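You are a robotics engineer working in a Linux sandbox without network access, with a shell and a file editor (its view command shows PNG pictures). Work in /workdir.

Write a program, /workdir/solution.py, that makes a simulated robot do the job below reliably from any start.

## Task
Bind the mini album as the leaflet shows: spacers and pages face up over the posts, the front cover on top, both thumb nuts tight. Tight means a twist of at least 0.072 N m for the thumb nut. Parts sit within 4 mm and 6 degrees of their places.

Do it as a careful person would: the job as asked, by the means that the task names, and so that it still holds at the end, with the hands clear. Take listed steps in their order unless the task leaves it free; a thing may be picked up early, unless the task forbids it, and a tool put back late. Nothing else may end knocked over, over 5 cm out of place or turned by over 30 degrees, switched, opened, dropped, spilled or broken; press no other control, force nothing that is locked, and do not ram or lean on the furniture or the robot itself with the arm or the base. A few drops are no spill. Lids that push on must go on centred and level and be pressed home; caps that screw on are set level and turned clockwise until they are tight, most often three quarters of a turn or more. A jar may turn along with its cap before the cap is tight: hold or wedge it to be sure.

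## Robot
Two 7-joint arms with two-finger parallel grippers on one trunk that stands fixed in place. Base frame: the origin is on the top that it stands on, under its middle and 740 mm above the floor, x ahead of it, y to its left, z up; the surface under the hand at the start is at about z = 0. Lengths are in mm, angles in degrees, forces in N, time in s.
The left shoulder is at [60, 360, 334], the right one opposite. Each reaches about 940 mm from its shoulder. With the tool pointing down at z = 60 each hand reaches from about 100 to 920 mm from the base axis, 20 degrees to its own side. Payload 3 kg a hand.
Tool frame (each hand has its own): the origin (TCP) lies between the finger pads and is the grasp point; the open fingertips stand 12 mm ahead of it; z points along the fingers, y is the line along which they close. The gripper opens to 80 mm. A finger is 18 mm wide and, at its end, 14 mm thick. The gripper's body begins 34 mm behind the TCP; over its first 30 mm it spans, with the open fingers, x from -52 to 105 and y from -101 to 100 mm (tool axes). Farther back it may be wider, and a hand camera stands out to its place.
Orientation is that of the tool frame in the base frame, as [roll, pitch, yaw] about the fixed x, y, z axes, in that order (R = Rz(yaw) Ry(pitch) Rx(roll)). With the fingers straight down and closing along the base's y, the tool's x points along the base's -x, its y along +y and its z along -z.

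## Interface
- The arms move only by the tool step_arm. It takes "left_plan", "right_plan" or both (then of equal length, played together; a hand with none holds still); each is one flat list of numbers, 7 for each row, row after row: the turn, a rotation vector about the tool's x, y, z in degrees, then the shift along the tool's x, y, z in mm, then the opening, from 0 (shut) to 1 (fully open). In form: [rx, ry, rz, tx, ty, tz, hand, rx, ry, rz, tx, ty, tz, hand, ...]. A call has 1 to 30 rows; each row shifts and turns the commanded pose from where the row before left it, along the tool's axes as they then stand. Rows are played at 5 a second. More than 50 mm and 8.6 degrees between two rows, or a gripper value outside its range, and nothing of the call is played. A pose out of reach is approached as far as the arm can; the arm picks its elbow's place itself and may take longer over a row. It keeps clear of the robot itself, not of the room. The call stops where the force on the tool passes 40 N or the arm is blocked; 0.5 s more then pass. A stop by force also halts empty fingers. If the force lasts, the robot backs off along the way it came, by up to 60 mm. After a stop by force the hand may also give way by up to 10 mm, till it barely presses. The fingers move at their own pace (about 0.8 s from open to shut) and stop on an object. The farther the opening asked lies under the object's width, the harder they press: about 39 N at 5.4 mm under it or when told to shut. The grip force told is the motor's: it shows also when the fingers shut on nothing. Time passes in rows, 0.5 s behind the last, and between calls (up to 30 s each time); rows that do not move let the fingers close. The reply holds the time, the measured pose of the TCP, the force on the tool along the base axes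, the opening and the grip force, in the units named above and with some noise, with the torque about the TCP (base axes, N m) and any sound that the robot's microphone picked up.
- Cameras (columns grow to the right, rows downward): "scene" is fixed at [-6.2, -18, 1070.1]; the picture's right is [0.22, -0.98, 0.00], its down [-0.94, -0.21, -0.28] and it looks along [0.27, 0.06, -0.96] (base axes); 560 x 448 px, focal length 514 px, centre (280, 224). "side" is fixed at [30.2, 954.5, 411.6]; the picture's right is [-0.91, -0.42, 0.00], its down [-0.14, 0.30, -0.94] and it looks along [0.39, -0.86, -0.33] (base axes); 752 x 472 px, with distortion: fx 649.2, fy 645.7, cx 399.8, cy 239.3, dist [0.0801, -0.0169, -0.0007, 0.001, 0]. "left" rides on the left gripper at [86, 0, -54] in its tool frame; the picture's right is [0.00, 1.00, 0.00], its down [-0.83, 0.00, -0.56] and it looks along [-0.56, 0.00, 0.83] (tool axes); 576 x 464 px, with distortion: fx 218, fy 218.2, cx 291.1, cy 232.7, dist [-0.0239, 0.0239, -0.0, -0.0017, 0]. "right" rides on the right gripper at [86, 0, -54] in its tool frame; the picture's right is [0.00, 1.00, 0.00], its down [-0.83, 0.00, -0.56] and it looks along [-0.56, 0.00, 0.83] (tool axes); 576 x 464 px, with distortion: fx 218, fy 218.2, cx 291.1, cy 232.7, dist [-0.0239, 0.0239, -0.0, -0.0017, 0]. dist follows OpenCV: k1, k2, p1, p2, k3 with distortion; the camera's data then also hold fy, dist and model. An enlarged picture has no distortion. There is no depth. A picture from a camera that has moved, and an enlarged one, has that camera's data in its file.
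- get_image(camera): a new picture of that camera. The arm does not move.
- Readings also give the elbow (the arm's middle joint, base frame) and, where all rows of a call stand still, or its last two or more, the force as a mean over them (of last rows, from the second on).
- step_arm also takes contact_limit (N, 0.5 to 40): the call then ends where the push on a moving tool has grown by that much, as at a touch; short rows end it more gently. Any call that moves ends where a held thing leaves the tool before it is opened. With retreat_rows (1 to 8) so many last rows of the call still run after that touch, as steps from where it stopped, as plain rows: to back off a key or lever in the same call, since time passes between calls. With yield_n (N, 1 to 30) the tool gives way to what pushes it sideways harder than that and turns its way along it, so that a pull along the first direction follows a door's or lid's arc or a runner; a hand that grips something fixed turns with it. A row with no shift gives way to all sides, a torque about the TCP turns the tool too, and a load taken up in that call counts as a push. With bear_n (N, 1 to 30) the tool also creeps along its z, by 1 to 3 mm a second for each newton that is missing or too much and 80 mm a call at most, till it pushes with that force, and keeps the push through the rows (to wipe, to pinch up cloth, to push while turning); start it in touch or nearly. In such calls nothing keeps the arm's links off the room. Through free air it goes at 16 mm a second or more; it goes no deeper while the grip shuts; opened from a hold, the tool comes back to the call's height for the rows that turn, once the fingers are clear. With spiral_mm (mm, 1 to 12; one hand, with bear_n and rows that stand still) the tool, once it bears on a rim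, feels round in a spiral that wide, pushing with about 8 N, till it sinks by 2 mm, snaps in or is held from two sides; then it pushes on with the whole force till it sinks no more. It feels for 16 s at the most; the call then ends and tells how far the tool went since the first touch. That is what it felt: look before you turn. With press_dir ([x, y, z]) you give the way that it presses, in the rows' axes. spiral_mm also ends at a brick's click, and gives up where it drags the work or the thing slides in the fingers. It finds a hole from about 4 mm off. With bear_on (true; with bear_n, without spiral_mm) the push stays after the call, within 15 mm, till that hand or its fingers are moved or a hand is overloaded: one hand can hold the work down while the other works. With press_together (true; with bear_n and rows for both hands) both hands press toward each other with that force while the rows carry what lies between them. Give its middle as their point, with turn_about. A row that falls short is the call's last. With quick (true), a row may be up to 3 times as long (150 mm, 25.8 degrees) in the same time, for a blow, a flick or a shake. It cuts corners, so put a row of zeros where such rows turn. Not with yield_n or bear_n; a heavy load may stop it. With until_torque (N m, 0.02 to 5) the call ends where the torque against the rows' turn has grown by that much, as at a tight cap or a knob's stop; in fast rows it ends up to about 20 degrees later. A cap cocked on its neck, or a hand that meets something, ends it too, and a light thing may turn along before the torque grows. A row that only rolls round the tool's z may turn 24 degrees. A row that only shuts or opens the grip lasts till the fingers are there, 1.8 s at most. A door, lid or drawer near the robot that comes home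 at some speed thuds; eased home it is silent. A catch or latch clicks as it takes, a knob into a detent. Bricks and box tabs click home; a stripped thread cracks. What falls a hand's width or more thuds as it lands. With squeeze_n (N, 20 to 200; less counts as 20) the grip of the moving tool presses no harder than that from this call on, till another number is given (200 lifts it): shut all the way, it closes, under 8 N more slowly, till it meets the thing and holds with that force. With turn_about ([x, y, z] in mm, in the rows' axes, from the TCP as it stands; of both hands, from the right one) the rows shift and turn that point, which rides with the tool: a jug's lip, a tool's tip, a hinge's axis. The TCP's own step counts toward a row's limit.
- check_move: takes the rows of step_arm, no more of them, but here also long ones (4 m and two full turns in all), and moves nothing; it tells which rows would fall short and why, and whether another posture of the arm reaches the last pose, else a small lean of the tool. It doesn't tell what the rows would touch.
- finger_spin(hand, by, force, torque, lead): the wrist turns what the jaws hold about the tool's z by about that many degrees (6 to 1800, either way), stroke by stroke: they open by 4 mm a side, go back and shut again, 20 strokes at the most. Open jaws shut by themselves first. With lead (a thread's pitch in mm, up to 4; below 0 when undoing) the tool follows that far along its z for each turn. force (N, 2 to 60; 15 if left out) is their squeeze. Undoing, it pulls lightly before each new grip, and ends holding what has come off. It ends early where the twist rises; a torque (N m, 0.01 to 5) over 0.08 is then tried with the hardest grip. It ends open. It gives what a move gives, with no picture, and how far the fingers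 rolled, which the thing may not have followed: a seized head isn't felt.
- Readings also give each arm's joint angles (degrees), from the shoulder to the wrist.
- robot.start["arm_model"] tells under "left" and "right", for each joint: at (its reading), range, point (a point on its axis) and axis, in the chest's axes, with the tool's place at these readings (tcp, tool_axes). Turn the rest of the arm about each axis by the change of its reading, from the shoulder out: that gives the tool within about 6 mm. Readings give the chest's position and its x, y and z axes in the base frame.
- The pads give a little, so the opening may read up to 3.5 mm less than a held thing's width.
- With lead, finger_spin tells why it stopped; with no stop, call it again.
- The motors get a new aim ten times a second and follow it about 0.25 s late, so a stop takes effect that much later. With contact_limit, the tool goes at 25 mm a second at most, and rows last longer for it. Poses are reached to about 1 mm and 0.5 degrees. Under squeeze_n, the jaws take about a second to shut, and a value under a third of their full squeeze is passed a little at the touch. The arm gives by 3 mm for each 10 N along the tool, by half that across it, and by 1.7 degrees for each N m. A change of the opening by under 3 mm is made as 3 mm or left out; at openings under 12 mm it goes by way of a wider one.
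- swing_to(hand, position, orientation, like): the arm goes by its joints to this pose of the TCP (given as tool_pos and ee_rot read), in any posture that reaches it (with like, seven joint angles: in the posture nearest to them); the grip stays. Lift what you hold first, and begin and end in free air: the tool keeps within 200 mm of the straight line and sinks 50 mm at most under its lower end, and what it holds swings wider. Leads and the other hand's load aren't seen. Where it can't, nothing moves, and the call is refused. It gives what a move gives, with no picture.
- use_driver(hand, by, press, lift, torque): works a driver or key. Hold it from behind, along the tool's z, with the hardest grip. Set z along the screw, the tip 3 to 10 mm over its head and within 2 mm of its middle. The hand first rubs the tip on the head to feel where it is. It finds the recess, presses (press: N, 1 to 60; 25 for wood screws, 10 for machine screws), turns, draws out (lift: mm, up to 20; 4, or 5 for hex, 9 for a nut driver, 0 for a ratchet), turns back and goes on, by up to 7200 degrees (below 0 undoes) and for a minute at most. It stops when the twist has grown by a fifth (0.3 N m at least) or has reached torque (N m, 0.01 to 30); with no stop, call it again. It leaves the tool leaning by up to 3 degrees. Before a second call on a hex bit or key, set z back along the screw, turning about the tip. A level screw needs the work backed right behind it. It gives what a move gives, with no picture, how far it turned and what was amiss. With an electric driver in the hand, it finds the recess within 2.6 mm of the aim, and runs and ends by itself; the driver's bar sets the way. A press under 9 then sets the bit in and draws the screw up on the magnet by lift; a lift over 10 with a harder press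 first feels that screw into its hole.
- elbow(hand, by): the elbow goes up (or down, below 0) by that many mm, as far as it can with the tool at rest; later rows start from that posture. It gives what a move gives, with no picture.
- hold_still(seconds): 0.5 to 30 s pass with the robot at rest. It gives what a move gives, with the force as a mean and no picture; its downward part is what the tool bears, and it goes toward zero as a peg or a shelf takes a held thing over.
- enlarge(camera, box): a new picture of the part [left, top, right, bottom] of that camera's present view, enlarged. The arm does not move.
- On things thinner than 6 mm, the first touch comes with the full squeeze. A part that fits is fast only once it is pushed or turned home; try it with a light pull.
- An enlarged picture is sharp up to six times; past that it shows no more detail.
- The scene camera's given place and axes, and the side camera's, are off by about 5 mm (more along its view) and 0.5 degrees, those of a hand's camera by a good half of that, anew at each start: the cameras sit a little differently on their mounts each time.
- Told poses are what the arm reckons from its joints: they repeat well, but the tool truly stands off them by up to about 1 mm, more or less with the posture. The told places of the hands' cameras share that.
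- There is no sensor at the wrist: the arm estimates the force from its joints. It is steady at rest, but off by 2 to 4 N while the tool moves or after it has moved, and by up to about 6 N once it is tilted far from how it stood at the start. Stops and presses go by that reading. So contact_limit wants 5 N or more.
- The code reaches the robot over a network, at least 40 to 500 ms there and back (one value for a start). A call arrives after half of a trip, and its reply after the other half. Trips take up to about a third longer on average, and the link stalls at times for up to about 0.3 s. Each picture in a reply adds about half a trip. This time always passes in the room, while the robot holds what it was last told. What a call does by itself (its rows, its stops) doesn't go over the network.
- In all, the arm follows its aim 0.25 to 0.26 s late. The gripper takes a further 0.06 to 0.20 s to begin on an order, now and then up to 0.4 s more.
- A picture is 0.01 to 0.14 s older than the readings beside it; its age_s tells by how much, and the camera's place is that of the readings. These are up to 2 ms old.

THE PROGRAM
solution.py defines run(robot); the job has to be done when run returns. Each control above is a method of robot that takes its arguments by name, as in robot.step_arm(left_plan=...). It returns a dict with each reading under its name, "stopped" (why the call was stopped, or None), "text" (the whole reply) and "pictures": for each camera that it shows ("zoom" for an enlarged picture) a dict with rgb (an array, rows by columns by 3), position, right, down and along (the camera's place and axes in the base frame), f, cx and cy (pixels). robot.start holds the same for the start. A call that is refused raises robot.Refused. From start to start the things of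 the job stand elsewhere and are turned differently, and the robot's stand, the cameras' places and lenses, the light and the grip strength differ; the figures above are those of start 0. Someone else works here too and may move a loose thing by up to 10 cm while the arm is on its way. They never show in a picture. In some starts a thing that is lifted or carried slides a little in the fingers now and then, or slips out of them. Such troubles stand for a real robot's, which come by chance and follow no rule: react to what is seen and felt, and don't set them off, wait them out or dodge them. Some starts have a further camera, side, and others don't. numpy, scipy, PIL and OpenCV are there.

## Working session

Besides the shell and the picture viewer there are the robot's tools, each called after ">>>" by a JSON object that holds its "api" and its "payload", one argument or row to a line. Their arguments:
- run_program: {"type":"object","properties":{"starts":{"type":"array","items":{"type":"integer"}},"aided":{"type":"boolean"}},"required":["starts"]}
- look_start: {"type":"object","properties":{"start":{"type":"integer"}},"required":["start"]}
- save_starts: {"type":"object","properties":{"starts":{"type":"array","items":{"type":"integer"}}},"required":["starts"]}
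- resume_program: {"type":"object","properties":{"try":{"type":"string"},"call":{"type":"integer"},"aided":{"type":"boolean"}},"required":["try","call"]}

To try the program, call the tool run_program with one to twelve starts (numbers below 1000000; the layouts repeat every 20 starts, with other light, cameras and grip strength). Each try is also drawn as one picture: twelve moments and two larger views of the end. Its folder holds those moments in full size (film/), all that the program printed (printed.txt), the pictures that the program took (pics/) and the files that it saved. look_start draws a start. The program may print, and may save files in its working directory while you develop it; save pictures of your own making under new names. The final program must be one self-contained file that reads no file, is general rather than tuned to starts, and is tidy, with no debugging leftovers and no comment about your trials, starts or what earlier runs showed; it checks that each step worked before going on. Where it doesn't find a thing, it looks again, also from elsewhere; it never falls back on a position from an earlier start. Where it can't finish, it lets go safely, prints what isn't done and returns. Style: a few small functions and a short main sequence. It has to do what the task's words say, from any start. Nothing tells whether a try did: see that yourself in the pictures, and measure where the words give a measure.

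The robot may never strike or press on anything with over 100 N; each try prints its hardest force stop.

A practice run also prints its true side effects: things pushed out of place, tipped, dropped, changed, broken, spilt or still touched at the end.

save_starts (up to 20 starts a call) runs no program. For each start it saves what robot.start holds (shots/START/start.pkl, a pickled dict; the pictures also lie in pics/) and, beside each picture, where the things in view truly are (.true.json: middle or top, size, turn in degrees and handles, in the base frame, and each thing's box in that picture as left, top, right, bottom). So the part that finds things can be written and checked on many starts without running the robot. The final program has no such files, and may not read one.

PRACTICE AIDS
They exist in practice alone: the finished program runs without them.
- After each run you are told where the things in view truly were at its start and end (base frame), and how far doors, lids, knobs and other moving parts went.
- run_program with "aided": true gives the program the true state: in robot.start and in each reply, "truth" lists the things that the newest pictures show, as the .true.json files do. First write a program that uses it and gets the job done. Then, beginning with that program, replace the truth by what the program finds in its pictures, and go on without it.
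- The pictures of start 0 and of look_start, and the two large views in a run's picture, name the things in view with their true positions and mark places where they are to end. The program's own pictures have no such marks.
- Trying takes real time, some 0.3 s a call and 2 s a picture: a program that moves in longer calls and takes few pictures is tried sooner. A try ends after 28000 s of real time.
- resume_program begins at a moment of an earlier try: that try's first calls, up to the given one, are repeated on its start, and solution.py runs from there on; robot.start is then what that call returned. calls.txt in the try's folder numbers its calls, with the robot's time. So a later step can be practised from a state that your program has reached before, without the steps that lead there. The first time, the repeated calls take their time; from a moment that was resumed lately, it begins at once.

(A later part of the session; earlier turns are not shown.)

```bash
cd /workdir; cat vis.py
```

```text
from collections import Counter, namedtuple

import cv2
import numpy as np
from scipy.ndimage import gaussian_filter1d
from scipy.optimize import least_squares
from scipy.spatial.transform import Rotation

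# ---------------------------------------------------------------- geometry

def frame(position, turn=np.eye(3)):
    T = np.eye(4)
    T[:3, :3], T[:3, 3] = turn, position
    return T


def level(x, y, z, yaw):
    return frame([x, y, z], Rotation.from_euler("z", yaw, degrees=True).as_matrix())


def nudge(v):
    """A shift v[:3] (mm) with a turn v[3:] (rotation vector, degrees)."""
    return frame(v[:3], Rotation.from_rotvec(v[3:], degrees=True).as_matrix())


def apply(T, points):
    return np.asarray(points, float) @ T[:3, :3].T + T[:3, 3]


def yaw_of(T):
    return np.degrees(np.arctan2(T[1, 0], T[0, 0]))


def tilt_of(T):
    return np.degrees(np.arccos(np.clip(T[2, 2], -1, 1)))


def wrap(angle):
    return (angle + 180) % 360 - 180


def apart(A, B):
    return float(np.hypot(*(A[:2, 3] - B[:2, 3])))


# ---------------------------------------------------------------- the parts
# A part's frame lies in the middle of its upper face, x pointing from the holes to the free end.

HALF_LENGTH, HALF_WIDTH, SPINE, HOLE_Y, HOLE_R = 58.0, 29.0, -49.0, 20.0, 3.3
ORNAMENT_X, ORNAMENT_R, NUT_R, NUT_HEIGHT = 33.0, 16.0, 7.4, 12.0
POST_TOP, POST_TIP = 37.0, ((34.5, 2.5), (37.0, 1.5))  # the tip as (height, radius)
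WHOLE = (-99, 99)
THICKNESS = dict(back=3, front=3, spacer=3, pink=2, yellow=2, green=2, blue=2, nut=NUT_HEIGHT)

# log(R/G), log(B/G), log brightness, each with its tolerance
COLOURS = dict(
    white=((0.03, -0.04, 5.35), (0.2, 0.22, 0.55)), black=((0.0, 0.05, 3.7), (0.25, 0.3, 0.55)),
    pink=((0.42, 0.14, 5.1), (0.18, 0.22, 0.6)), yellow=((0.18, -1.2, 4.85), (0.2, 0.4, 0.6)),
    green=((-0.55, -0.42, 4.4), (0.25, 0.27, 0.7)), blue=((-0.42, 0.65, 4.3), (0.27, 0.35, 0.7)),
    red=((1.3, 0.28, 4.2), (0.45, 0.3, 0.7)), tan=((0.22, -0.45, 4.95), (0.15, 0.25, 0.6)),
    brass=((0.26, -1.15, 4.3), (0.22, 0.42, 0.7)))


def box(x0, x1, y0, y1):
    return lambda x, y: (x >= x0) & (x <= x1) & (y >= y0) & (y <= y1)


def ring(cx, cy, r0, r1):
    return lambda x, y: abs(np.hypot(x - cx, y - cy) - (r0 + r1) / 2) <= (r1 - r0) / 2


def page_patches(body, ornament):
    return [(body, box(-39, -35, -26, 26)), ("white", box(-31, 9, -20, 20)), (body, box(52, 56, -26, 26)),
            (body, box(-38, 56, 23.5, 27.5)), (body, box(-38, 56, -27.5, -23.5)), (ornament, ring(ORNAMENT_X, 0, -1, 8))]


# What each part looks like from above: (appearance, patch of its face).
PATCHES = dict(
    back=page_patches("black", "red"), pink=page_patches("pink", "red"), yellow=page_patches("yellow", "blue"),
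    green=page_patches("green", "white"), blue=page_patches("blue", "yellow"),
    front=[("red", box(-45, -40, -27, 27)), ("red", box(-56, -45, -14, 14)), ("white", box(-13, 30, -9, 9)),
           ("edge", lambda x, y: (abs(x - 8) < 44) & (abs(abs(y) - 20) < 6)), ("edge", box(37, 54, -25, 25)),
           ("edge", box(-37, -30, -25, 25))],
    spacer=[("tan", box(-7, 7, -27, 27)), ("plain", box(-6, 6, -14, 14)), ("edge", box(-10, -8, -26, 26)),
            ("edge", box(8, 10, -26, 26)), ("edge", lambda x, y: (abs(x) < 7) & (abs(abs(y) - 29) < 1.1)),
            ("edge", lambda x, y: ring(0, HOLE_Y, 2, 4)(x, abs(y)))],
    nut=[("brass", ring(0, 0, -1, 6)), ("brass", ring(0, 0, 4, 7))]
    + [("other", lambda x, y, a=a: ring(0, 0, 17, 22)(x, y) & (x * np.cos(a) + y * np.sin(a) > 12))
       for a in np.arange(4) * np.pi / 2])

PRINT, RIM, FOOT = 0, 1, 2


def line_edge(a, b, kind, z=0.0, gap=1.5):
    """Rows of point, outward normal and kind along an edge that runs anticlockwise round its face."""
    a, b = np.array(a, float), np.array(b, float)
    length = np.linalg.norm(b - a)
    d = (b - a) / length
    return [[*(a + d * s), z, d[1], -d[0], 0, kind] for s in np.linspace(gap, length - gap, int(length / 2))]


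def box_edges(x0, x1, y, kind, z=0.0):
    corners = [(x0, -y), (x1, -y), (x1, y), (x0, y)]
    return [e for i in range(4) for e in line_edge(corners[i - 1], corners[i], kind, z)]


def round_edge(cx, cy, r, kind, z=0.0, count=24, sign=1):
    return [[cx + r * np.cos(a), cy + r * np.sin(a), z, sign * np.cos(a), sign * np.sin(a), 0, kind]
            for a in np.arange(count) * 2 * np.pi / count]


def part_edges(kind):
    """The edges of a part: the rims of its walls that face away, the feet of those that are seen, and its print."""
    half, spine = (9, 0) if kind == "spacer" else (HALF_LENGTH, SPINE)
    edges = []
    for wall, z in ((RIM, 0), (FOOT, -THICKNESS[kind])):
        if kind == "nut":
            edges += round_edge(0, 0, NUT_R, wall, min(z, -0.8), 60)
            continue
        edges += box_edges(-half, half, HALF_WIDTH, wall, z)
        for y in (-HOLE_Y, HOLE_Y) if kind != "back" else ():
            edges += round_edge(spine, y, HOLE_R, wall, z, sign=-1)
    if kind == "front":
        edges += box_edges(-38, 55.1, 26.15, PRINT, 0.1)
    elif kind not in ("spacer", "nut"):
        edges += box_edges(-33.25, 11.12, 22.17, PRINT, 0.1)
    return np.array(edges)


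EDGES = {kind: part_edges(kind) for kind in THICKNESS}


# ---------------------------------------------------------------- seeing

class View:
    """A picture with the pose of its camera; `fix` corrects that pose in the camera's own axes."""

    def __init__(self, picture, fix=np.eye(4)):
        self.picture = picture
        self.told = frame(picture["position"], np.column_stack([picture[k] for k in ("right", "down", "along")]))
        self.pose = self.told @ fix
        self.rgb = cv2.GaussianBlur(picture["rgb"].astype(np.float32) + 8, (0, 0), 0.9)

    def project(self, points, pose=None):
        pose = self.pose if pose is None else pose
        p, c = (points - pose[:3, 3]) @ pose[:3, :3], self.picture
        x, y = np.moveaxis(p[..., :2] / np.maximum(p[..., 2:], 1), -1, 0)
        k1, k2, p1, p2, k3 = c.get("dist", [0] * 5)
        r = np.minimum(x * x + y * y, 4)
        g = 1 + r * (k1 + r * (k2 + r * k3))
        x, y = x * g + 2 * p1 * x * y + p2 * (r + 2 * x * x), y * g + p1 * (r + 2 * y * y) + 2 * p2 * x * y
        return np.stack([c["cx"] + c["f"] * x - 0.5, c["cy"] + c.get("fy", c["f"]) * y - 0.5], -1)

    def sample(self, points):
        """The colours at a grid of points, NaN outside the picture."""
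        px = self.project(points).astype(np.float32)
        return cv2.remap(self.rgb, px[..., 0], px[..., 1], cv2.INTER_CUBIC, borderValue=(np.nan,) * 3)


def likeness(log, colour):
    mean, spread = COLOURS[colour]
    tone = np.stack([log[..., 0] - log[..., 1], log[..., 2] - log[..., 1], log.mean(-1)], -1)
    return np.nan_to_num(1 / (1 + (((tone - mean) / spread) ** 2).sum(-1) ** 2 / 4)).astype(np.float32)


def appearance(log, name):
    if name == "other":
        return 1 - likeness(log, "brass")
    if name in ("edge", "plain"):
        slope = np.sqrt(sum((g ** 2).sum(-1) for g in np.gradient(log, axis=(0, 1))))
        edge = np.nan_to_num(np.clip(slope / 0.12 - 0.25, 0, 1)).astype(np.float32)
        return edge if name == "edge" else 1 - edge
    return likeness(log, name)


def spot(view, kind, around, radius, turns=180, cell=1.0, count=1, span=WHOLE):
    """The likeliest poses of a part in the plane of `around`, within a radius and so many degrees of it.
    `span` is the stretch of the part's length that is in view."""
    half = int((dict(nut=23, spacer=32).get(kind, 65)) / cell)
    n = int(radius / cell) + half
    x, y = np.meshgrid(*[np.arange(-n, n + 1) * cell] * 2)
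    log = np.log(view.sample(apply(around, np.stack([x, y, 0 * x], -1))).clip(1))
    maps = {name: appearance(log, name) for name, _ in PATCHES[kind]}
    kx, ky = (g[n - half:n + half + 1, n - half:n + half + 1] for g in (x, y))
    patches = [(name, patch) for name, patch in PATCHES[kind] if (patch(kx, ky) & (kx < span[1])).any()]
    turns = min(turns, dict(nut=0, spacer=90).get(kind, 180))
    best, best_turn = np.zeros_like(x), np.zeros_like(x)
    for turn in np.arange(-(turns // 4), turns // 4 + 1) * 4.0:
        c, s = np.cos(np.radians(turn)), np.sin(np.radians(turn))
        score = np.ones_like(x)
        for name, patch in patches:
            mask = (patch(c * kx + s * ky, c * ky - s * kx) & (c * kx + s * ky < span[1])).astype(np.float32)
            score *= cv2.filter2D(maps[name], -1, mask / mask.sum()).clip(1e-3)
        best_turn[score > best] = turn
        best = np.maximum(best, score)
    best = best ** (1 / len(patches)) * (np.hypot(x, y) <= radius)
    found = []
    for _ in range(count):
        i = np.unravel_index(best.argmax(), best.shape)
        found.append((float(best[i]), around @ level(x[i], y[i], 0, best_turn[i])))
        best[np.hypot(x - x[i], y - y[i]) < 0.6 * half * cell] = 0
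    return found


def trace(view, pose, edges, reach):
    """Finds the visible model edges in the picture: their points, image normals (mm per pixel) and sightings."""
    points, normals = apply(pose, edges[:, :3]), edges[:, 3:6] @ pose[:3, :3].T
    sight = view.pose[:3, 3] - points
    facing = (sight * normals).sum(1) / np.linalg.norm(sight, axis=1)
    shown = np.choose(edges[:, 6].astype(int), [True, facing < 0.08, facing > 0.08])
    edges, points, normals = edges[shown], points[shown], normals[shown]
    steps = np.linspace(-reach, reach, 41)
    colours = view.sample(points[:, None] + steps[:, None] * normals[:, None])
    slope = np.linalg.norm(np.gradient(colours, steps, axis=1), axis=-1) / colours.mean((1, 2))[:, None]
    slope = gaussian_filter1d(np.nan_to_num(slope), 1.5, axis=1)
    peaks = (slope[:, 1:-1] >= slope[:, :-2]) & (slope[:, 1:-1] >= slope[:, 2:])
    i = (peaks * (slope * np.exp(-0.5 * (steps / reach) ** 2))[:, 1:-1]).argmax(1) + 1
    a, b, c = (slope[np.arange(len(i)), i + k] for k in (-1, 0, 1))
    offset = steps[i] + np.clip((c - a) / (2 * np.maximum(2 * b - a - c, 1e-6)), -1, 1) * reach / 20
    at = view.project(points)
    along = view.project(points + np.cross(pose[:3, 2], normals)) - at
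    across = along[:, ::-1] * [1, -1]
    across /= ((view.project(points + normals) - at) * across).sum(1, keepdims=True)
    strength = np.clip(b / 0.25, 0, 1) * (b >= a) * (b >= c)
    inside = np.isfinite(colours).all((1, 2))
    return edges[inside, :3], across[inside], view.project(points + offset[:, None] * normals)[inside], strength[inside]


def fit(view, pose, edges, freedom, reaches=(4, 3, 2.5, 2, 1.5, 1, 1)):
    """Refines a pose on the picture's edges; `freedom` is its doubt along and about its axes.
    Returns the pose and the share of the edges that agree with it."""
    v, agree = np.zeros(6), 0.0
    for reach in reaches:
        points, across, seen, strength = trace(view, pose @ nudge(v), edges, reach)
        if len(points) < 0.25 * len(edges):
            return pose, 0.0

        def misses(u):
            return ((view.project(apply(pose @ nudge(u), points)) - seen) * across).sum(1)

        slopes = np.column_stack([(misses(v + 0.01 * e) - misses(v)) / 0.01 for e in np.eye(6)])
        prior = np.diag((0.3 * reach ** 2 / np.array(freedom)) ** 2)
        for scale in reach * np.array([0.8, 0.4, 0.25, 0.2]):
            miss = misses(v)
            weighted = slopes.T * strength / (1 + (miss / scale) ** 2) ** 2
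            v = v - np.linalg.solve(weighted @ slopes + prior, weighted @ miss + prior @ v)
        agree = float(np.mean((abs(misses(v)) < 0.35) * (strength > 0.4)))
    return pose @ nudge(v), agree


def camera_fix(sightings, height):
    """The correction of a hand camera's pose that makes its views of one level part agree, and the misfit (mm)."""
    corners = [[x, y, 0] for x in (-HALF_LENGTH, HALF_LENGTH) for y in (-HALF_WIDTH, HALF_WIDTH)]
    first = sightings[0][1]

    def misses(v):
        points = apply(level(v[6], v[7], height + v[9], v[8]), corners)
        out = [(view.project(points, view.told @ nudge(v[:6])) - view.project(apply(pose, corners))).ravel()
               * np.linalg.norm(pose[:3, 3] - view.pose[:3, 3]) / view.picture["f"] for view, pose in sightings]
        return np.concatenate(out + [v[:3] * 0.05, v[3:6] * 0.5, [v[9] * 0.3]])

    result = least_squares(misses, np.r_[np.zeros(6), first[:2, 3], yaw_of(first), 0])
    return nudge(result.x[:6]), float(np.abs(result.fun[:-7]).max())


def post_edges(view, spine, posts, bare_from):
    """The flat tips and the outlines of posts as this view has them; `spine` lies on the table between the posts."""
    eye, edges = apply(np.linalg.inv(spine), view.pose[:3, 3]), []
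    for y in posts:
        edges += round_edge(0, y, POST_TIP[1][1], PRINT, POST_TOP, 20)
        sight = eye - [0, y, POST_TOP]
        for a in np.arctan2(-sight[1], -sight[0]) + np.linspace(-0.5, 0.5, 13) * np.pi:
            n = np.array([np.cos(a), np.sin(a), 0])
            (z, r), (tip_z, tip_r) = POST_TIP
            if r - tip_r > (z - tip_z) * (n @ sight) / sight[2]:
                shaft = np.linspace(max(bare_from + 2, 27), z - 1, 4) if abs(n @ sight) < 1e-6 else []
                edges += [[*([0, y, h] + r * n), *n, PRINT] for h in (z, *shaft)]
    return np.array(edges)


def find_posts(view, spine, posts, bare_from, rise):
    """Refines `spine` on the posts themselves; returns it and the share of their edges that agree."""
    edges = post_edges(view, spine, posts, bare_from)
    shifts = np.array([(x, y, 0) for x in np.arange(-8, 9) / 4 for y in np.arange(-8, 9) / 4])
    sides = [np.log(view.sample(apply(spine, edges[:, :3] + shifts[:, None] + d * edges[:, 3:6])).clip(1)) for d in (-0.25, 0.25)]
    contrast = np.nan_to_num(np.sqrt(np.linalg.norm(sides[0] - sides[1], axis=-1)))
    best = shifts[contrast.mean(1).argmax()]
    return fit(view, spine @ frame(best), edges, [1, 1, rise, 0.01, 0.01, 2], (0.8, 0.6, 0.5))


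def find_board(view, around):
    """The side of a grey board that runs about along x and has the wooden table at its +y, or None."""
    x, y = np.meshgrid(np.arange(-70, 71, 4.0), np.arange(-110, 111.0))
    best = (0.08, None)
    for turn in range(-30, 31):
        log = np.log(view.sample(apply(around @ level(0, 0, 0, turn), np.stack([x, y, 0 * x], -1))).clip(1))
        step = 6 * gaussian_filter1d(np.nan_to_num(log[..., 0] - log[..., 2], nan=0.2), 2.5, axis=0, order=1)
        step = np.quantile(step, 0.2, axis=1)
        best = max(best, (step.max(), around @ level(0, 0, 0, turn) @ level(0, y[step.argmax(), 0], 0, 0)), key=lambda b: b[0])
    note('   board', *best)  #dev
    return best[1]


def locate(view, kind, around, radius, turns=16, lifts=(0,), span=WHOLE, leans=()):
    """The pose of a part near `around` (or so many mm above it), tilted only if the picture says so; else None."""
    edges, best = EDGES[kind][(EDGES[kind][:, 0] > span[0]) & (EDGES[kind][:, 0] < span[1])], (0.0, None)
    for lift in (None, *lifts):
        score, guess = (1, around) if lift is None else spot(view, kind, around @ level(0, 0, lift, 0), radius, turns, span=span)[0]
        for lean, tilt in [((0, 0), 0.01), ((0, 0), 8)] + [(lean, 8) for lean in leans] if score > 0.45 else ():
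            pose, agree = fit(view, guess @ nudge([0, 0, 0, *lean, 0]), edges, [10, 10, 10, tilt, tilt, 0.01 if kind == "nut" else 10])
            best = max(best, (agree - 0.005 * tilt, pose), key=lambda b: b[0])
        if best[0] > 0.8:
            break
    note('   locate', kind, lift, 'score', score, 'agree', *best)  #dev
    return best[1] if best[0] > 0.55 else None
```

```bash
cd /workdir; cat ctl.py dev.py
```

```text
# ---------------------------------------------------------------- moving

TIP = 12.0


class Trouble(Exception):
    """A step did not go as it should."""


class AlbumLost(Trouble):
    """The album is not where it was last seen."""


def tool(position, heading, pitch=0.0):
    """A downward tool pose, its camera toward `heading` and raised by `pitch`."""
    return level(*position, heading) @ nudge([0, 0, 0, 180, 0, 0]) @ nudge([0, 0, 0, 0, pitch, 0])


def heading_of(T):
    return np.degrees(np.arctan2(T[0, 1], -T[1, 1]))


def raised(T, by):
    return level(0, 0, by, 0) @ T


def near(A, B, distance):
    miss = np.linalg.inv(A) @ B
    return np.linalg.norm(miss[:3, 3]) < distance and np.trace(miss[:3, :3]) > 2.998


class Link:
    """The robot and its newest readings."""

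    def __init__(self, robot):
        self.robot, self.state = robot, robot.start
        self.n = 0  #dev

    def call(self, control, **arguments):
        try:
            reply = getattr(self.robot, control)(**arguments)
        except self.robot.Refused as refusal:
            raise Trouble(f"{control} was refused: {refusal}")
        if "left_tool_pos" in reply:
            self.state = reply
        logcall(self, control, arguments, reply)  #dev
        return reply


class Hand:
    def __init__(self, link, name):
        self.link, self.name, self.side = link, name, 1 if name == "left" else -1
        self.aim, self.opening = self.pose, min(1.0, self["width"] / 80)
        self.lens, self.fix = View(link.state["pictures"][name]), np.eye(4)
        self.mount = np.linalg.inv(self.pose) @ self.lens.told
        self.held = None  # the pose, in the tool, of the part that it carries

    def __getitem__(self, reading):
        return self.link.state[self.name + "_" + reading]

    @property
    def pose(self):
        return frame(self["tool_pos"], Rotation.from_euler("xyz", self["ee_rot"], degrees=True).as_matrix())

    @property
    def grips(self):
        return self["finger_force"] > 5 and self["width"] > 4

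    def bearing(self, T):
        return np.degrees(np.arctan2(T[1, 3] - 360 * self.side, T[0, 3] - 60))

    def wrist_at(self, T):
        """The last joint's angle in a usual posture at this pose."""
        return wrap(self.side * (heading_of(T) - 180 - self.bearing(T)) + 45) - 45

    def line(self, start, goal, step, degrees=8):
        """Poses along a straight line, turning the way round that the wrist allows."""
        turn = wrap(heading_of(goal) - heading_of(start))
        if abs(turn) > 20:
            wrist = self["joint angles"][6] + self.side * (turn - wrap(self.bearing(goal) - self.bearing(start)))
            turn += 360 * self.side * round((self.wrist_at(goal) - wrist) / 360)
        lean = Rotation.from_matrix((level(0, 0, 0, turn) @ start)[:3, :3].T @ goal[:3, :3]).as_rotvec(degrees=True)
        shift = goal[:3, 3] - start[:3, 3]
        count = int(max(1, np.ceil(np.linalg.norm(shift) / step), np.ceil((abs(turn) + np.linalg.norm(lean)) / degrees)))
        return [frame(start[:3, 3] + s * shift, (level(0, 0, 0, s * turn) @ start @ nudge([0, 0, 0, *(s * lean)]))[:3, :3])
                for s in np.arange(1, count + 1) / count]

    def plan(self, poses):
        rows = [np.linalg.inv(a) @ b for a, b in zip([self.aim] + poses, poses)]
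        return {self.name + "_plan": [float(x) for row in rows for x in (
            *Rotation.from_matrix(row[:3, :3]).as_rotvec(degrees=True), *row[:3, 3], self.opening)]}

    def follow(self, poses, **options):
        """Plays the poses; tells whether they ran to their end."""
        for i in range(0, len(poses), 30):
            if self.link.call("step_arm", **self.plan(poses[i:i + 30]), **options)["stopped"]:
                self.aim = self.pose
                return False
            self.aim = poses[i:i + 30][-1]
        return True

    def must(self, ran):
        if not ran:
            raise Trouble(f"the {self.name} hand was stopped: {self.link.state['stopped']}")

    def move(self, goal, step=40.0, width=None):
        """Moves through free air in a straight line."""
        self.opening = self.opening if width is None else width / 80
        for _ in range(2):
            self.must(self.follow(self.line(self.aim, goal, step) + [goal] * 3))
            if near(goal, self.pose, 4):
                return
            self.aim = self.pose
        raise Trouble(f"the {self.name} hand cannot reach {np.round(goal[:3, 3])}")

    def touch(self, goal, step=2.0, limit=7):
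        """Moves gently until it meets something; tells whether it got all the way."""
        return self.follow(self.line(self.aim, goal, step) + [goal], contact_limit=limit)

    def lower(self, goal):
        """Goes gently down to a pose, or to what is in the way."""
        if self.touch(goal, 4) and abs(goal[2, 3] - self.pose[2, 3]) > 0.7:
            self.touch(raised(goal, goal[2, 3] - self.pose[2, 3]))

    def approach(self, goal, point=(0, 0, 0), within=0.35):
        """Comes straight down on a pose, again and again, till the joints' friction leaves a point of the tool true."""
        offset = np.zeros(3)
        for _ in range(4):
            end = frame(offset) @ goal
            self.must(self.follow(self.line(self.aim, raised(end, 12), 20) + [raised(end, h) for h in (12, 10, 8, 6, 4, 2, 0, 0)]))
            miss = apply(goal, point) - apply(self.pose, point)
            note('  approach miss', miss)  #dev
            if np.hypot(*miss[:2]) < within and abs(miss[2]) < 0.7:
                break
            offset = np.clip(offset + 0.7 * miss, -3, 3)

    def feel_in(self):
        """Bears down and feels round in a small spiral till what it holds sinks."""
        down = [float(x) for x in -self.aim[2, :3]]
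        self.follow([self.aim] * 3, bear_n=8, spiral_mm=3, press_dir=down)
        self.aim = self.pose

    def grip(self, width, squeeze=25):
        self.opening = width / 80
        self.follow([self.aim], squeeze_n=squeeze)

    def release(self):
        self.grip(min(80, self["width"] + 13))
        self.held = None

    def way(self, goal, height):
        """The corners of a path up to a safe height, across and down."""
        return [raised(T, max(0.0, height - T[2, 3])) for T in (self.aim, goal)] + [goal]

    def travel(self, goal, height, width=None):
        """Goes up, across and down; an elbow that has sunk sideways is raised half way, to stay clear of the trunk."""
        up, across, down = self.way(goal, height)
        if not near(up, self.aim, 2):
            self.move(up, 20)
        if abs(np.sin(np.radians(self["joint angles"][2]))) > 0.45 and apart(up, across) > 150:
            poses = self.line(up, across, 40)
            self.move(poses[len(poses) // 2])
            self.link.call("elbow", hand=self.name, by=200)
        self.move(across, width=width)
        if not near(down, self.aim, 2):
            self.move(down, 20)

    def straighten(self):
        """Brings the arm back to its usual posture, high up in free air."""
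        if max(abs(self["joint angles"][2]), abs(self["joint angles"][4])) > 10:
            self.link.call("swing_to", hand=self.name, position=self["tool_pos"], orientation=self["ee_rot"],
                           like=[-21, -35, 0, 150, 0, 65, -10])
            self.aim = self.pose

    def reaches(self, goal, height):
        """Whether the hand can travel to a pose, with some room to spare toward its own shoulder."""
        corners = [self.aim] + self.way(goal, height) + [frame(-6 * level(0, 0, 0, self.bearing(goal))[:3, 0]) @ goal]
        poses = [T for a, b in zip(corners, corners[1:]) for T in self.line(a, b, 120, 25)]
        return "every row is in reach" in self.link.call("check_move", **self.plan(poses))["text"]

    def look(self, pose, half, margin=0.0):
        """A picture of the hand's camera, enlarged on a rectangle about a pose."""
        corners = [[x * (half[0] + margin), y * (half[1] + margin), 0] for x in (-1, 1) for y in (-1, 1)]
        px = self.lens.project(apply(pose, corners), self.pose @ self.mount @ self.fix)
        size = np.array(self.lens.rgb.shape[1::-1])
        low = np.clip(px.min(0), 0, size - 100)
        window = [int(b) for b in (*low, *np.clip(px.max(0), low + 80, size))]
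        return View(self.link.call("enlarge", camera=self.name, box=window)["pictures"]["zoom"], self.fix)
import pickle as _p, time as _t  #dev
_LOG = []  #dev
def note(*a):  #dev
    def f(x):  #dev
        if isinstance(x, np.ndarray) and x.shape == (4, 4): return '[%.1f %.1f %.1f y%.1f t%.1f]' % (*x[:3, 3], yaw_of(x), tilt_of(x))  #dev
        if isinstance(x, (float, np.floating)): return '%.2f' % x  #dev
        if isinstance(x, np.ndarray): return str(np.round(x, 2).tolist())  #dev
        return str(x)  #dev
    if not _LOG: _LOG.append(open('log.txt', 'w'))  #dev
    print(*map(f, a), file=_LOG[0], flush=True)  #dev
def logcall(self, control, arguments, reply):  #dev
    self.n += 1  #dev
    h = 'left' if 'left_plan' in arguments or arguments.get('hand') == 'left' or arguments.get('camera') == 'left' else 'right'  #dev
    extra = [l for l in reply['text'].split('\n') if not l.startswith(('left_', 'right_', 'chest', 'time')) and 'joints allow' not in l and 'of its own' not in l]  #dev
    note('#%d' % self.n, control, h[0].upper(), {k: v for k, v in arguments.items() if k not in ('left_plan', 'right_plan', 'hand', 'camera', 'box', 'like', 'position', 'orientation')} or '', *([reply[h + k] for k in ('_tool_pos', '_force', '_width', '_finger_force')] + [reply[h + '_ft_torque'][2], [round(a) for a in reply[h + '_joint angles']]] if h + '_tool_pos' in reply and control not in ('enlarge', 'get_image', 'check_move') else []), *extra)  #dev
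    if 'truth' in reply and reply['pictures']: self.truth = reply['truth']  #dev
    for p in reply.get('pictures', {}).values(): cv2.imwrite('c%03d.jpg' % self.n, p['rgb'][:, :, ::-1], [1, 95]); _p.dump({k: v for k, v in p.items() if k != 'rgb'}, open('c%03d.pkl' % self.n, 'wb'))  #dev
def keep(job, label):  #dev
    d = {k: v for k, v in job.__dict__.items() if k not in ('link', 'left', 'right', 'hand', 'missed')}; d['handname'] = job.hand.name  #dev
    hands = [dict(aim=h.aim, opening=h.opening, fix=h.fix, mount=h.mount, lens={k: v for k, v in h.lens.picture.items() if k != 'rgb'}) for h in (job.left, job.right)]  #dev
    _p.dump((job.link.n, d, hands), open('state_%03d.pkl' % job.link.n, 'wb'))  #dev
    note('=====', label, 'call', job.link.n)  #dev
def restore(robot, blob):  #dev
    n, d, hands = _p.loads(bytes.fromhex(blob))  #dev
    job = Job.__new__(Job); job.__dict__.update(d); job.link = Link(robot); job.link.n = n  #dev
    if 'left_tool_pos' not in robot.start: job.link.call('hold_still', seconds=0.5)  #dev
    job.link.state = dict(job.link.state, pictures={k: dict(h['lens'], rgb=np.zeros((464, 576, 3), np.uint8)) for k, h in zip(('left', 'right'), hands)})  #dev
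    job.left, job.right = Hand(job.link, 'left'), Hand(job.link, 'right')  #dev
    for h, s in zip((job.left, job.right), hands): h.aim, h.opening, h.fix, h.mount = s['aim'], s['opening'], s['fix'], s['mount']  #dev
    job.hand = job.right if d.get('handname') == 'right' else job.left; job.missed = Counter()  #dev
    return job  #dev
```

```bash
cd /workdir; cat job.py main.py
```

```text
# ---------------------------------------------------------------- the job

LAYERS = ("spacer", "pink", "spacer", "yellow", "spacer", "green", "spacer", "blue", "spacer", "front")
POSTS = (HOLE_Y, -HOLE_Y)
RAILS, BOARD = 14.0, 6.0  # heights of what the parts lie on
SHOULDER, NUT_START = 29.3, 33.0  # where a post's thread ends on its shaft, and where a nut first rests on it
PITCH, TWIST = 0.8, 0.11  # the thread's pitch, and the torque to tighten to
ATTEMPTS = 7
SMALL = dict(spacer=(9, HALF_WIDTH), nut=(8, 8))
LOOKOUTS = [(x, y) for x in (250, 420) for y in range(-350, 551, 180)]
LEANS = ((0, 18), (0, -18), (18, 0), (-18, 0))

Grip = namedtuple("Grip", "hand x y heading pitch width")


def half_of(kind):
    return SMALL.get(kind, (HALF_LENGTH, HALF_WIDTH))


def holes_of(kind):
    return np.array([0 if kind in SMALL else SPINE, 0, 0])


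def rest_height(kind):
    return dict(back=0, nut=BOARD).get(kind, RAILS) + THICKNESS[kind]


def grips_for(kind, part):
    """Ways to take a part, best first, in the part's frame."""
    def facing_base(headings):
        return sorted(headings, key=lambda h: abs(wrap(yaw_of(part) + h - 180)))

    if kind == "nut":
        return [Grip("right", 0, 0, h, pitch, 15) for pitch in (35, 0) for h in facing_base(range(90, 271, 45))]
    if kind == "spacer":
        pitches = (35, 42, 0) if abs(part[2, 3] - rest_height(kind)) < 2.5 else (0, 20, 35)
        return [Grip("right", 0, y, h, pitch, 18) for h in facing_base((90, -90)) for pitch in pitches for y in (0, 12, -12)]
    hands = ("left", "right") if np.hypot(part[0, 3] - 60, part[1, 3] - 360) > 235 else ("left",)
    leaning = ((-30, 0, 35), (30, 180, 35), (-46, 0, 39), (46, 180, 39))
    return ([Grip(hand, x, 0, 180, 0, 58) for hand in hands for x in (-15, -29, 10, 30)]
            + [Grip("left", x, 0, h, pitch, 58) for x, h, pitch in leaning]
            + [Grip("left", ORNAMENT_X, 0, -90, pitch, 2 * ORNAMENT_R) for pitch in (39, 44) if kind == "blue"])


class Job:
    def __init__(self, robot):
        self.link = Link(robot)
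        self.left, self.right = Hand(self.link, "left"), Hand(self.link, "right")
        self.hand = self.left  # the hand at work
        self.places = {}  # where the loose parts were last seen, the next one first
        self.rests = []  # where the part in hand could be laid down
        self.vacant = []  # rails on which pages have lain
        self.missed = Counter()  # grips that did not take
        self.stack, self.nuts = ["back"], 0
        self.album = None  # the pose of the back cover's underside
        self.middle = None  # the free spot between the boards
        self.bench = None  # where the album is to lie for the work in hand

    @property
    def height(self):
        return sum(THICKNESS[kind] for kind in self.stack)

    def seat(self, kind, underside=None):
        """The pose of the next part on the posts, at rest or with its underside at some height."""
        y, rest = (POSTS[self.nuts], NUT_START) if kind == "nut" else (0, self.height)
        return self.album @ level(SPINE - holes_of(kind)[0], y, (underside or rest) + THICKNESS[kind], 0)

    # ------------------------------------------------------------ hands

    def park(self, hand):
        goal = tool([420, 500, 400], 200) if hand is self.left else tool([350, -470, 300], 180)
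        if not near(goal, hand.aim, 5):
            hand.travel(goal, 120)
            hand.straighten()

    def use(self, name):
        self.hand, other = (self.left, self.right) if name == "left" else (self.right, self.left)
        self.park(other)
        return self.hand

    def let_go(self):
        """Frees the hand at work, laying down what it carries."""
        hand = self.hand
        if hand.grips and hand.held is not None:
            self.lay_down()
        elif hand.grips:
            hand.release()
        hand.held = None
        hand.move(raised(hand.aim, max(0, 90 - hand.aim[2, 3])), 20)

    def persist(self, step, *arguments):
        """Does a step, and repeats it for as long as it goes wrong."""
        trouble = None
        for _ in range(ATTEMPTS):
            try:
                if trouble:
                    print(f"Trying again: {trouble}.")
                    note('!!!!!', trouble)  #dev
                    self.let_go()
                    if isinstance(trouble, AlbumLost):
                        self.find_album()
                return step(*arguments)
            except Trouble as caught:
                trouble = caught
        raise trouble

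    # ------------------------------------------------------------ looking

    def overview(self, name, y):
        hand, middle = self.use(name), level(330, y, 0, 0)
        hand.travel(tool([420, y, 230], 180, 34), 150, width=80)
        return hand.look(middle, (190, 290)), middle

    def peer(self, place, distance, radius):
        """A picture from above a place; far out the hand stands upright, clear of the leaflet."""
        hand = self.use("left" if place[1, 3] > 200 else "right")
        pitch = np.clip((400 - place[0, 3]) / 3, 0, 40)
        hand.travel(tool(place[:3, 3], 180, pitch) @ frame([0, 0, -distance]), 100, width=80)
        return hand.look(place, (radius, radius))

    def survey(self):
        """Looks down on both boards and notes where the parts lie."""
        for hand in (self.left, self.right):
            hand.move(frame([min(0, 420 - hand.aim[0, 3]), 0, max(0, 280 - hand.aim[2, 3])]) @ hand.aim, width=80)
        found = {}
        for name, y, kinds in (("left", 310, ("pink", "green", "blue", "back")),
                               ("right", -170, ("spacer", "nut", "yellow", "front", "back"))):
            view, middle = self.overview(name, y)
            for kind in kinds:
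                seen = spot(view, kind, raised(middle, rest_height(kind)), 300, cell=1.5, count=dict(spacer=5, nut=2).get(kind, 1))
                note('survey', kind, *[x for f in seen for x in f])  #dev
                found[kind] = max(found.get(kind, seen), seen, key=lambda s: s[0][0])
        self.places = {kind: sorted((T for score, T in seen if score > 0.6), key=lambda T: -T[1, 3]) for kind, seen in found.items()}
        for kind in found:
            self.places[kind] = self.places[kind] or [self.search(kind)]
        back = self.places.pop("back")[0]
        self.album = level(*back[:2, 3], 0, yaw_of(back))
        self.bench = self.middle = level(335, (self.places["pink"][0][1, 3] + self.places["yellow"][0][1, 3]) / 2 + 10, 0, -90)

    def search(self, kind, span=WHOLE):
        """Finds a part that has gone astray: first under the hand, then ever farther away."""
        known = self.places.get(kind, []) + [self.album @ level(SPINE, y, 0, 0) for y in POSTS[:self.nuts] if kind == "nut"]
        first = np.clip(self.hand.aim[:2, 3], (220, -380), (440, 520))
        for x, y in [first] + sorted(LOOKOUTS, key=lambda at: np.hypot(*(at - first))):
            place = level(x, y, rest_height(kind), 0)
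            for score, guess in spot(self.peer(place, 150, 160), kind, place, 140, count=6, span=span):
                note('  candidate', score, guess)  #dev
                if score > 0.5 and all(apart(guess, other) > 10 for other in known):
                    view = self.peer(guess, 85, half_of(kind)[1] * 2 + 35)
                    part = locate(view, kind, guess, 30, lifts=(0, -12, 12, 24), span=span, leans=LEANS)
                    if part is not None and all(apart(part, other) > 6 for other in known):
                        return part
        raise Trouble(f"the {kind} part is nowhere to be seen")

    def top_page(self):
        """The uppermost page of the album, the height of its face and the stretch of it that lies open."""
        count = max(i for i, kind in enumerate(self.stack) if kind != "spacer") + 1
        return self.stack[count - 1], sum(THICKNESS[k] for k in self.stack[:count]), -39 if count < len(self.stack) else -99

    def find_album(self):
        kind, _, open_from = self.top_page()
        page = self.search(kind, (open_from, 99))
        self.album = level(*page[:2, 3], 0, yaw_of(page))

    def see_album(self):
        """Measures the album near where it was: by its top page, then by its posts."""
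        kind, top, open_from = self.top_page()
        view = self.hand.look(raised(self.album, top), half_of(kind), 18)
        page = locate(view, kind, raised(self.album, top), 20, span=(open_from, 20))
        if page is None:
            raise AlbumLost("the album is not where it was")
        self.album = level(*page[:2, 3], np.clip(page[2, 3] - top, -1, 1), yaw_of(page))
        self.see_posts(view)
        return view

    def see_posts(self, view, rise=0.01):
        spine = self.album @ level(SPINE, 0, 0, 0)
        posts, agree = find_posts(view, spine, POSTS[self.nuts:], self.height, rise) if self.nuts < 2 else (spine, 0)
        note('  posts', agree, np.linalg.inv(spine) @ posts, 'album', posts @ level(-SPINE, 0, 0, 0))  #dev
        if agree > 0.7:
            self.album = posts @ level(-SPINE, 0, 0, 0)

    def calibrate(self, name):
        """Finds how a hand's camera truly sits, from three views of the back cover."""
        hand, sightings, back = self.use(name), [], raised(self.album, 3)
        for turn, pitch in ((0, 30), (60, 0), (120, 0)):
            hand.travel(tool([*back[:2, 3], 80], 180 - hand.side * turn, pitch), 80)
            view = hand.look(back, half_of("back"), 15)
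            back = locate(view, "back", level(*back[:2, 3], 3, yaw_of(back)), 25, lifts=(0, -7, 7))
            if back is not None:
                sightings.append((view, back))
                hand.fix, misfit = camera_fix(sightings, 3)
            if back is None or misfit > 1.2:
                hand.fix = np.eye(4)
                raise AlbumLost("the back cover is not where it was")
            back = view.told @ hand.fix @ np.linalg.inv(view.pose) @ back
        note('fix', hand.name, hand.fix[:3, 3], misfit, back)  #dev
        self.album = level(*back[:2, 3], 0, yaw_of(back))

    def see_held(self, kind):
        """Measures where the carried part is in the fingers; returns the picture."""
        hand = self.hand
        view = hand.look(hand.pose @ hand.held, half_of(kind), 10)
        for droop in (0, 8, -8, 16, -16) if hand.grips else ():
            part = locate(view, kind, hand.pose @ nudge([0, 0, 0, 0, droop, 0]) @ hand.held, 10, 12, span=(-99, 20))
            if part is not None:
                note('  in hand change', np.linalg.inv(hand.pose @ hand.held) @ part)  #dev
                hand.held = np.linalg.inv(hand.pose) @ part
                return view
        raise Trouble(f"the {kind} part is not seen in the fingers")

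    def is_seated(self, kind, part):
        seat = self.seat(kind)
        note('  seated', np.linalg.inv(seat) @ part)  #dev
        rise = apply(part, holes_of(kind))[2] - seat[2, 3]
        turned = 0 if kind == "nut" else np.sin(np.radians(yaw_of(part) - yaw_of(seat)))
        return apart(part, seat) < 8 and abs(turned) < 0.15 and abs(rise) < (4 if kind in SMALL else 2)

    # ------------------------------------------------------------ handling

    def slide_album(self):
        """Takes the album by its posts and slides it to where it is to lie, turning it between the boards."""
        def hold(album, heading):
            return album @ tool([SPINE, 0, max(16, self.height + 1.5) + TIP], heading)

        goal = self.bench
        if apart(self.album, goal) < 15 and abs(wrap(yaw_of(self.album) - yaw_of(goal))) < 12:
            return
        hand = self.use("right")
        heading = min((0, 180), key=lambda h: max(abs(hand.wrist_at(hold(T, h)) + 45) for T in (self.album, goal)))
        hand.travel(raised(hold(self.album, heading), 50), 80, width=70)
        self.see_album()
        hand.lower(hold(self.album, heading))
        hand.grip(0)
        if not 41 < hand["width"] < 52:
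            raise AlbumLost("the posts are not between the fingers")
        for yaw in (yaw_of(self.album), yaw_of(goal)):
            hand.move(hold(level(*self.middle[:3, 3], yaw), heading), 15)
        hand.move(hold(goal, heading), 15)
        self.album = goal
        hand.release()
        hand.move(raised(hand.aim, 45), 20)

    def grasp(self, kind, part, grip):
        """The tool's pose for a grip, its fingertips above whatever lies under the part, and whether anything does."""
        over = part @ level(grip.x, grip.y, 0, grip.heading)
        swept = apply(over, [(x, y, 0) for x in (-9, 0, 9) for y in np.linspace(-1, 1, 9) * (grip.width / 2 + 9)])
        things = [(k, T) for k, poses in self.places.items() for T in poses if T is not part] + [("back", raised(self.album, self.height))]
        tops = [T[2, 3] for k, T in things if (abs(apply(np.linalg.inv(T), swept)[:, :2]) < half_of(k)).all(1).any()]
        depth = {15: 11, 32: 0}.get(grip.width, THICKNESS[kind] + np.clip(25 - self.height, 2.2, 5))
        room = max(1.5, over[2, 3] - max(tops, default=-9) - 0.3)
        pitch = np.radians(grip.pitch)
        return over @ tool([0, 0, TIP * np.cos(pitch) + 9 * np.sin(pitch) - min(depth, room)], 0, grip.pitch), room < depth

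    def choose(self, kind, part):
        for grip in sorted(grips_for(kind, part), key=lambda g: (self.missed[g], self.grasp(kind, part, g)[1])):
            if self.use(grip.hand).reaches(self.grasp(kind, part, grip)[0], 90):
                return grip
        raise Trouble(f"no hand reaches the {kind} part")

    def pick(self, kind):
        """Lifts the next part of a kind; from then on it no longer has a known place. Returns the grip."""
        part = self.places[kind].pop(0)
        grip = self.choose(kind, part)
        note('  grip', grip)  #dev
        hand = self.hand
        hand.travel(raised(self.grasp(kind, part, grip)[0], 45), 90, width=grip.width + 18)
        part = locate(hand.look(part, half_of(kind), 18), kind, part, 20)
        if part is None:
            raise Trouble(f"the {kind} part is not where it was")
        hand.lower(self.grasp(kind, part, grip)[0])
        hand.grip(0)
        if abs(hand["width"] - grip.width + 1) > 2.5:
            self.missed[grip] += 1
            raise Trouble(f"the fingers missed the {kind} part")
        hand.held = np.linalg.inv(hand.pose) @ part
        hand.move(raised(hand.aim, 40), 15)
        return grip

    def lay_down(self):
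        hand = self.hand
        rests = [T for T in self.rests if hand.reaches(T @ np.linalg.inv(hand.held), 65)] or self.rests
        goal = rests[0] @ np.linalg.inv(hand.held)
        hand.travel(raised(goal, 25), 65)
        hand.lower(goal)
        hand.release()
        hand.move(raised(hand.aim, 45), 20)
        return rests[0]

    def line_up(self, kind):
        """Brings the carried part just over the tips of its posts."""
        hand = self.hand

        def over(underside):
            return self.seat(kind, underside) @ np.linalg.inv(hand.held)

        if kind in SMALL:
            turn = wrap(180 - heading_of(over(None)))
            hand.held = hand.held @ level(0, 0, 0, -turn if kind == "nut" else 180 * round(turn / 180))
        above = over(max(POST_TOP + 20, self.height + 55 - 25 * (kind == "nut")))
        hand.travel(frame(-dict(spacer=55, nut=30).get(kind, 69) * level(0, 0, 0, heading_of(above))[:3, 0]) @ above, 65)
        self.see_album()
        hand.move(over(POST_TOP + 15), 20)
        view = self.see_held(kind)
        if kind not in SMALL:
            self.see_posts(view, 2)
        hand.approach(over(POST_TOP + 1.5), apply(hand.held, holes_of(kind)))

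    def thread(self, kind):
        """Lowers the carried part over the posts as far as the fingers allow, and lets go."""
        hand = self.hand

        def underside():
            return apply(hand.pose @ hand.held, holes_of(kind))[2] - THICKNESS[kind] - self.album[2, 3]

        tips = -apply(np.linalg.inv(hand.held), [[-9, 0, TIP], [9, 0, TIP]])[:, 2].min() - THICKNESS[kind]
        end = NUT_START - 1 if kind == "nut" else self.height + max(0.5, tips + (1.2 if kind == "spacer" else -1.8))
        free = hand.touch(raised(hand.aim, end - underside()))
        for _ in range(3):
            note('  underside', underside(), end, free)  #dev
            if underside() < (NUT_START + 1.3 if kind == "nut" else SHOULDER - (1.3 if free else 3.5)):
                break
            hand.feel_in()
            free = True
        if underside() > (NUT_START + 2 if kind == "nut" else POST_TOP - 3):
            raise Trouble(f"the {kind} part does not go onto the posts")
        if underside() < end - 0.5:
            hand.move(raised(hand.aim, end - underside()))
        hand.release()
        hand.move(raised(hand.aim, 55), 20)

    def bring(self, kind, count):
        """One attempt to get a part onto the posts; `count` parts of its kind lay loose before the first."""
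        if len(self.places[kind]) < max(count, 1):
            part = self.search(kind)
            if self.is_seated(kind, part):
                return
            self.places[kind].insert(0, part)
            self.rests = self.rests or [part]
        self.slide_album()
        if self.pick(kind).pitch and kind not in SMALL:
            self.see_held(kind)
            self.places[kind].insert(0, self.lay_down())
            self.park(self.hand)
            self.pick(kind)
        self.line_up(kind)
        self.thread(kind)
        seat = self.seat(kind)
        part = locate(self.hand.look(seat, half_of(kind), 18), kind, seat, 15, 12, (0, POST_TOP - 4 - self.height))
        if part is None or not self.is_seated(kind, part):
            raise Trouble(f"the {kind} part is not seated")

    def add(self, kind):
        keep(self, kind)  #dev
        home = self.places[kind][:1]
        self.rests, self.missed = home if kind in SMALL else self.vacant + home, Counter()
        self.persist(self.bring, kind, len(self.places[kind]))
        if kind == "nut":
            self.nuts += 1
        else:
            self.stack.append(kind)
            self.vacant = self.vacant if kind == "spacer" else home + self.vacant

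    def find_wedge(self):
        """Chooses a place for the album along the right board's side, where it cannot turn clockwise."""
        side = find_board(self.overview("right", -100)[0], level(335, -50, BOARD, 0))
        if side is None:
            raise Trouble("the side of the board is not seen")
        self.bench = side @ level(0, HALF_WIDTH + 5, -BOARD, 0)


def run(robot):
    job = Job(robot)
    try:
        job.survey()
        job.calibrate(job.use("left"))
        job.calibrate(job.use("right"))
        job.square_album(job.right)
        for kind in LAYERS:
            job.add(kind)
        keep(job, 'nuts')  #dev
    except Trouble as t:
        print(t, job.stack)
    job.park(job.left); job.park(job.right)
```

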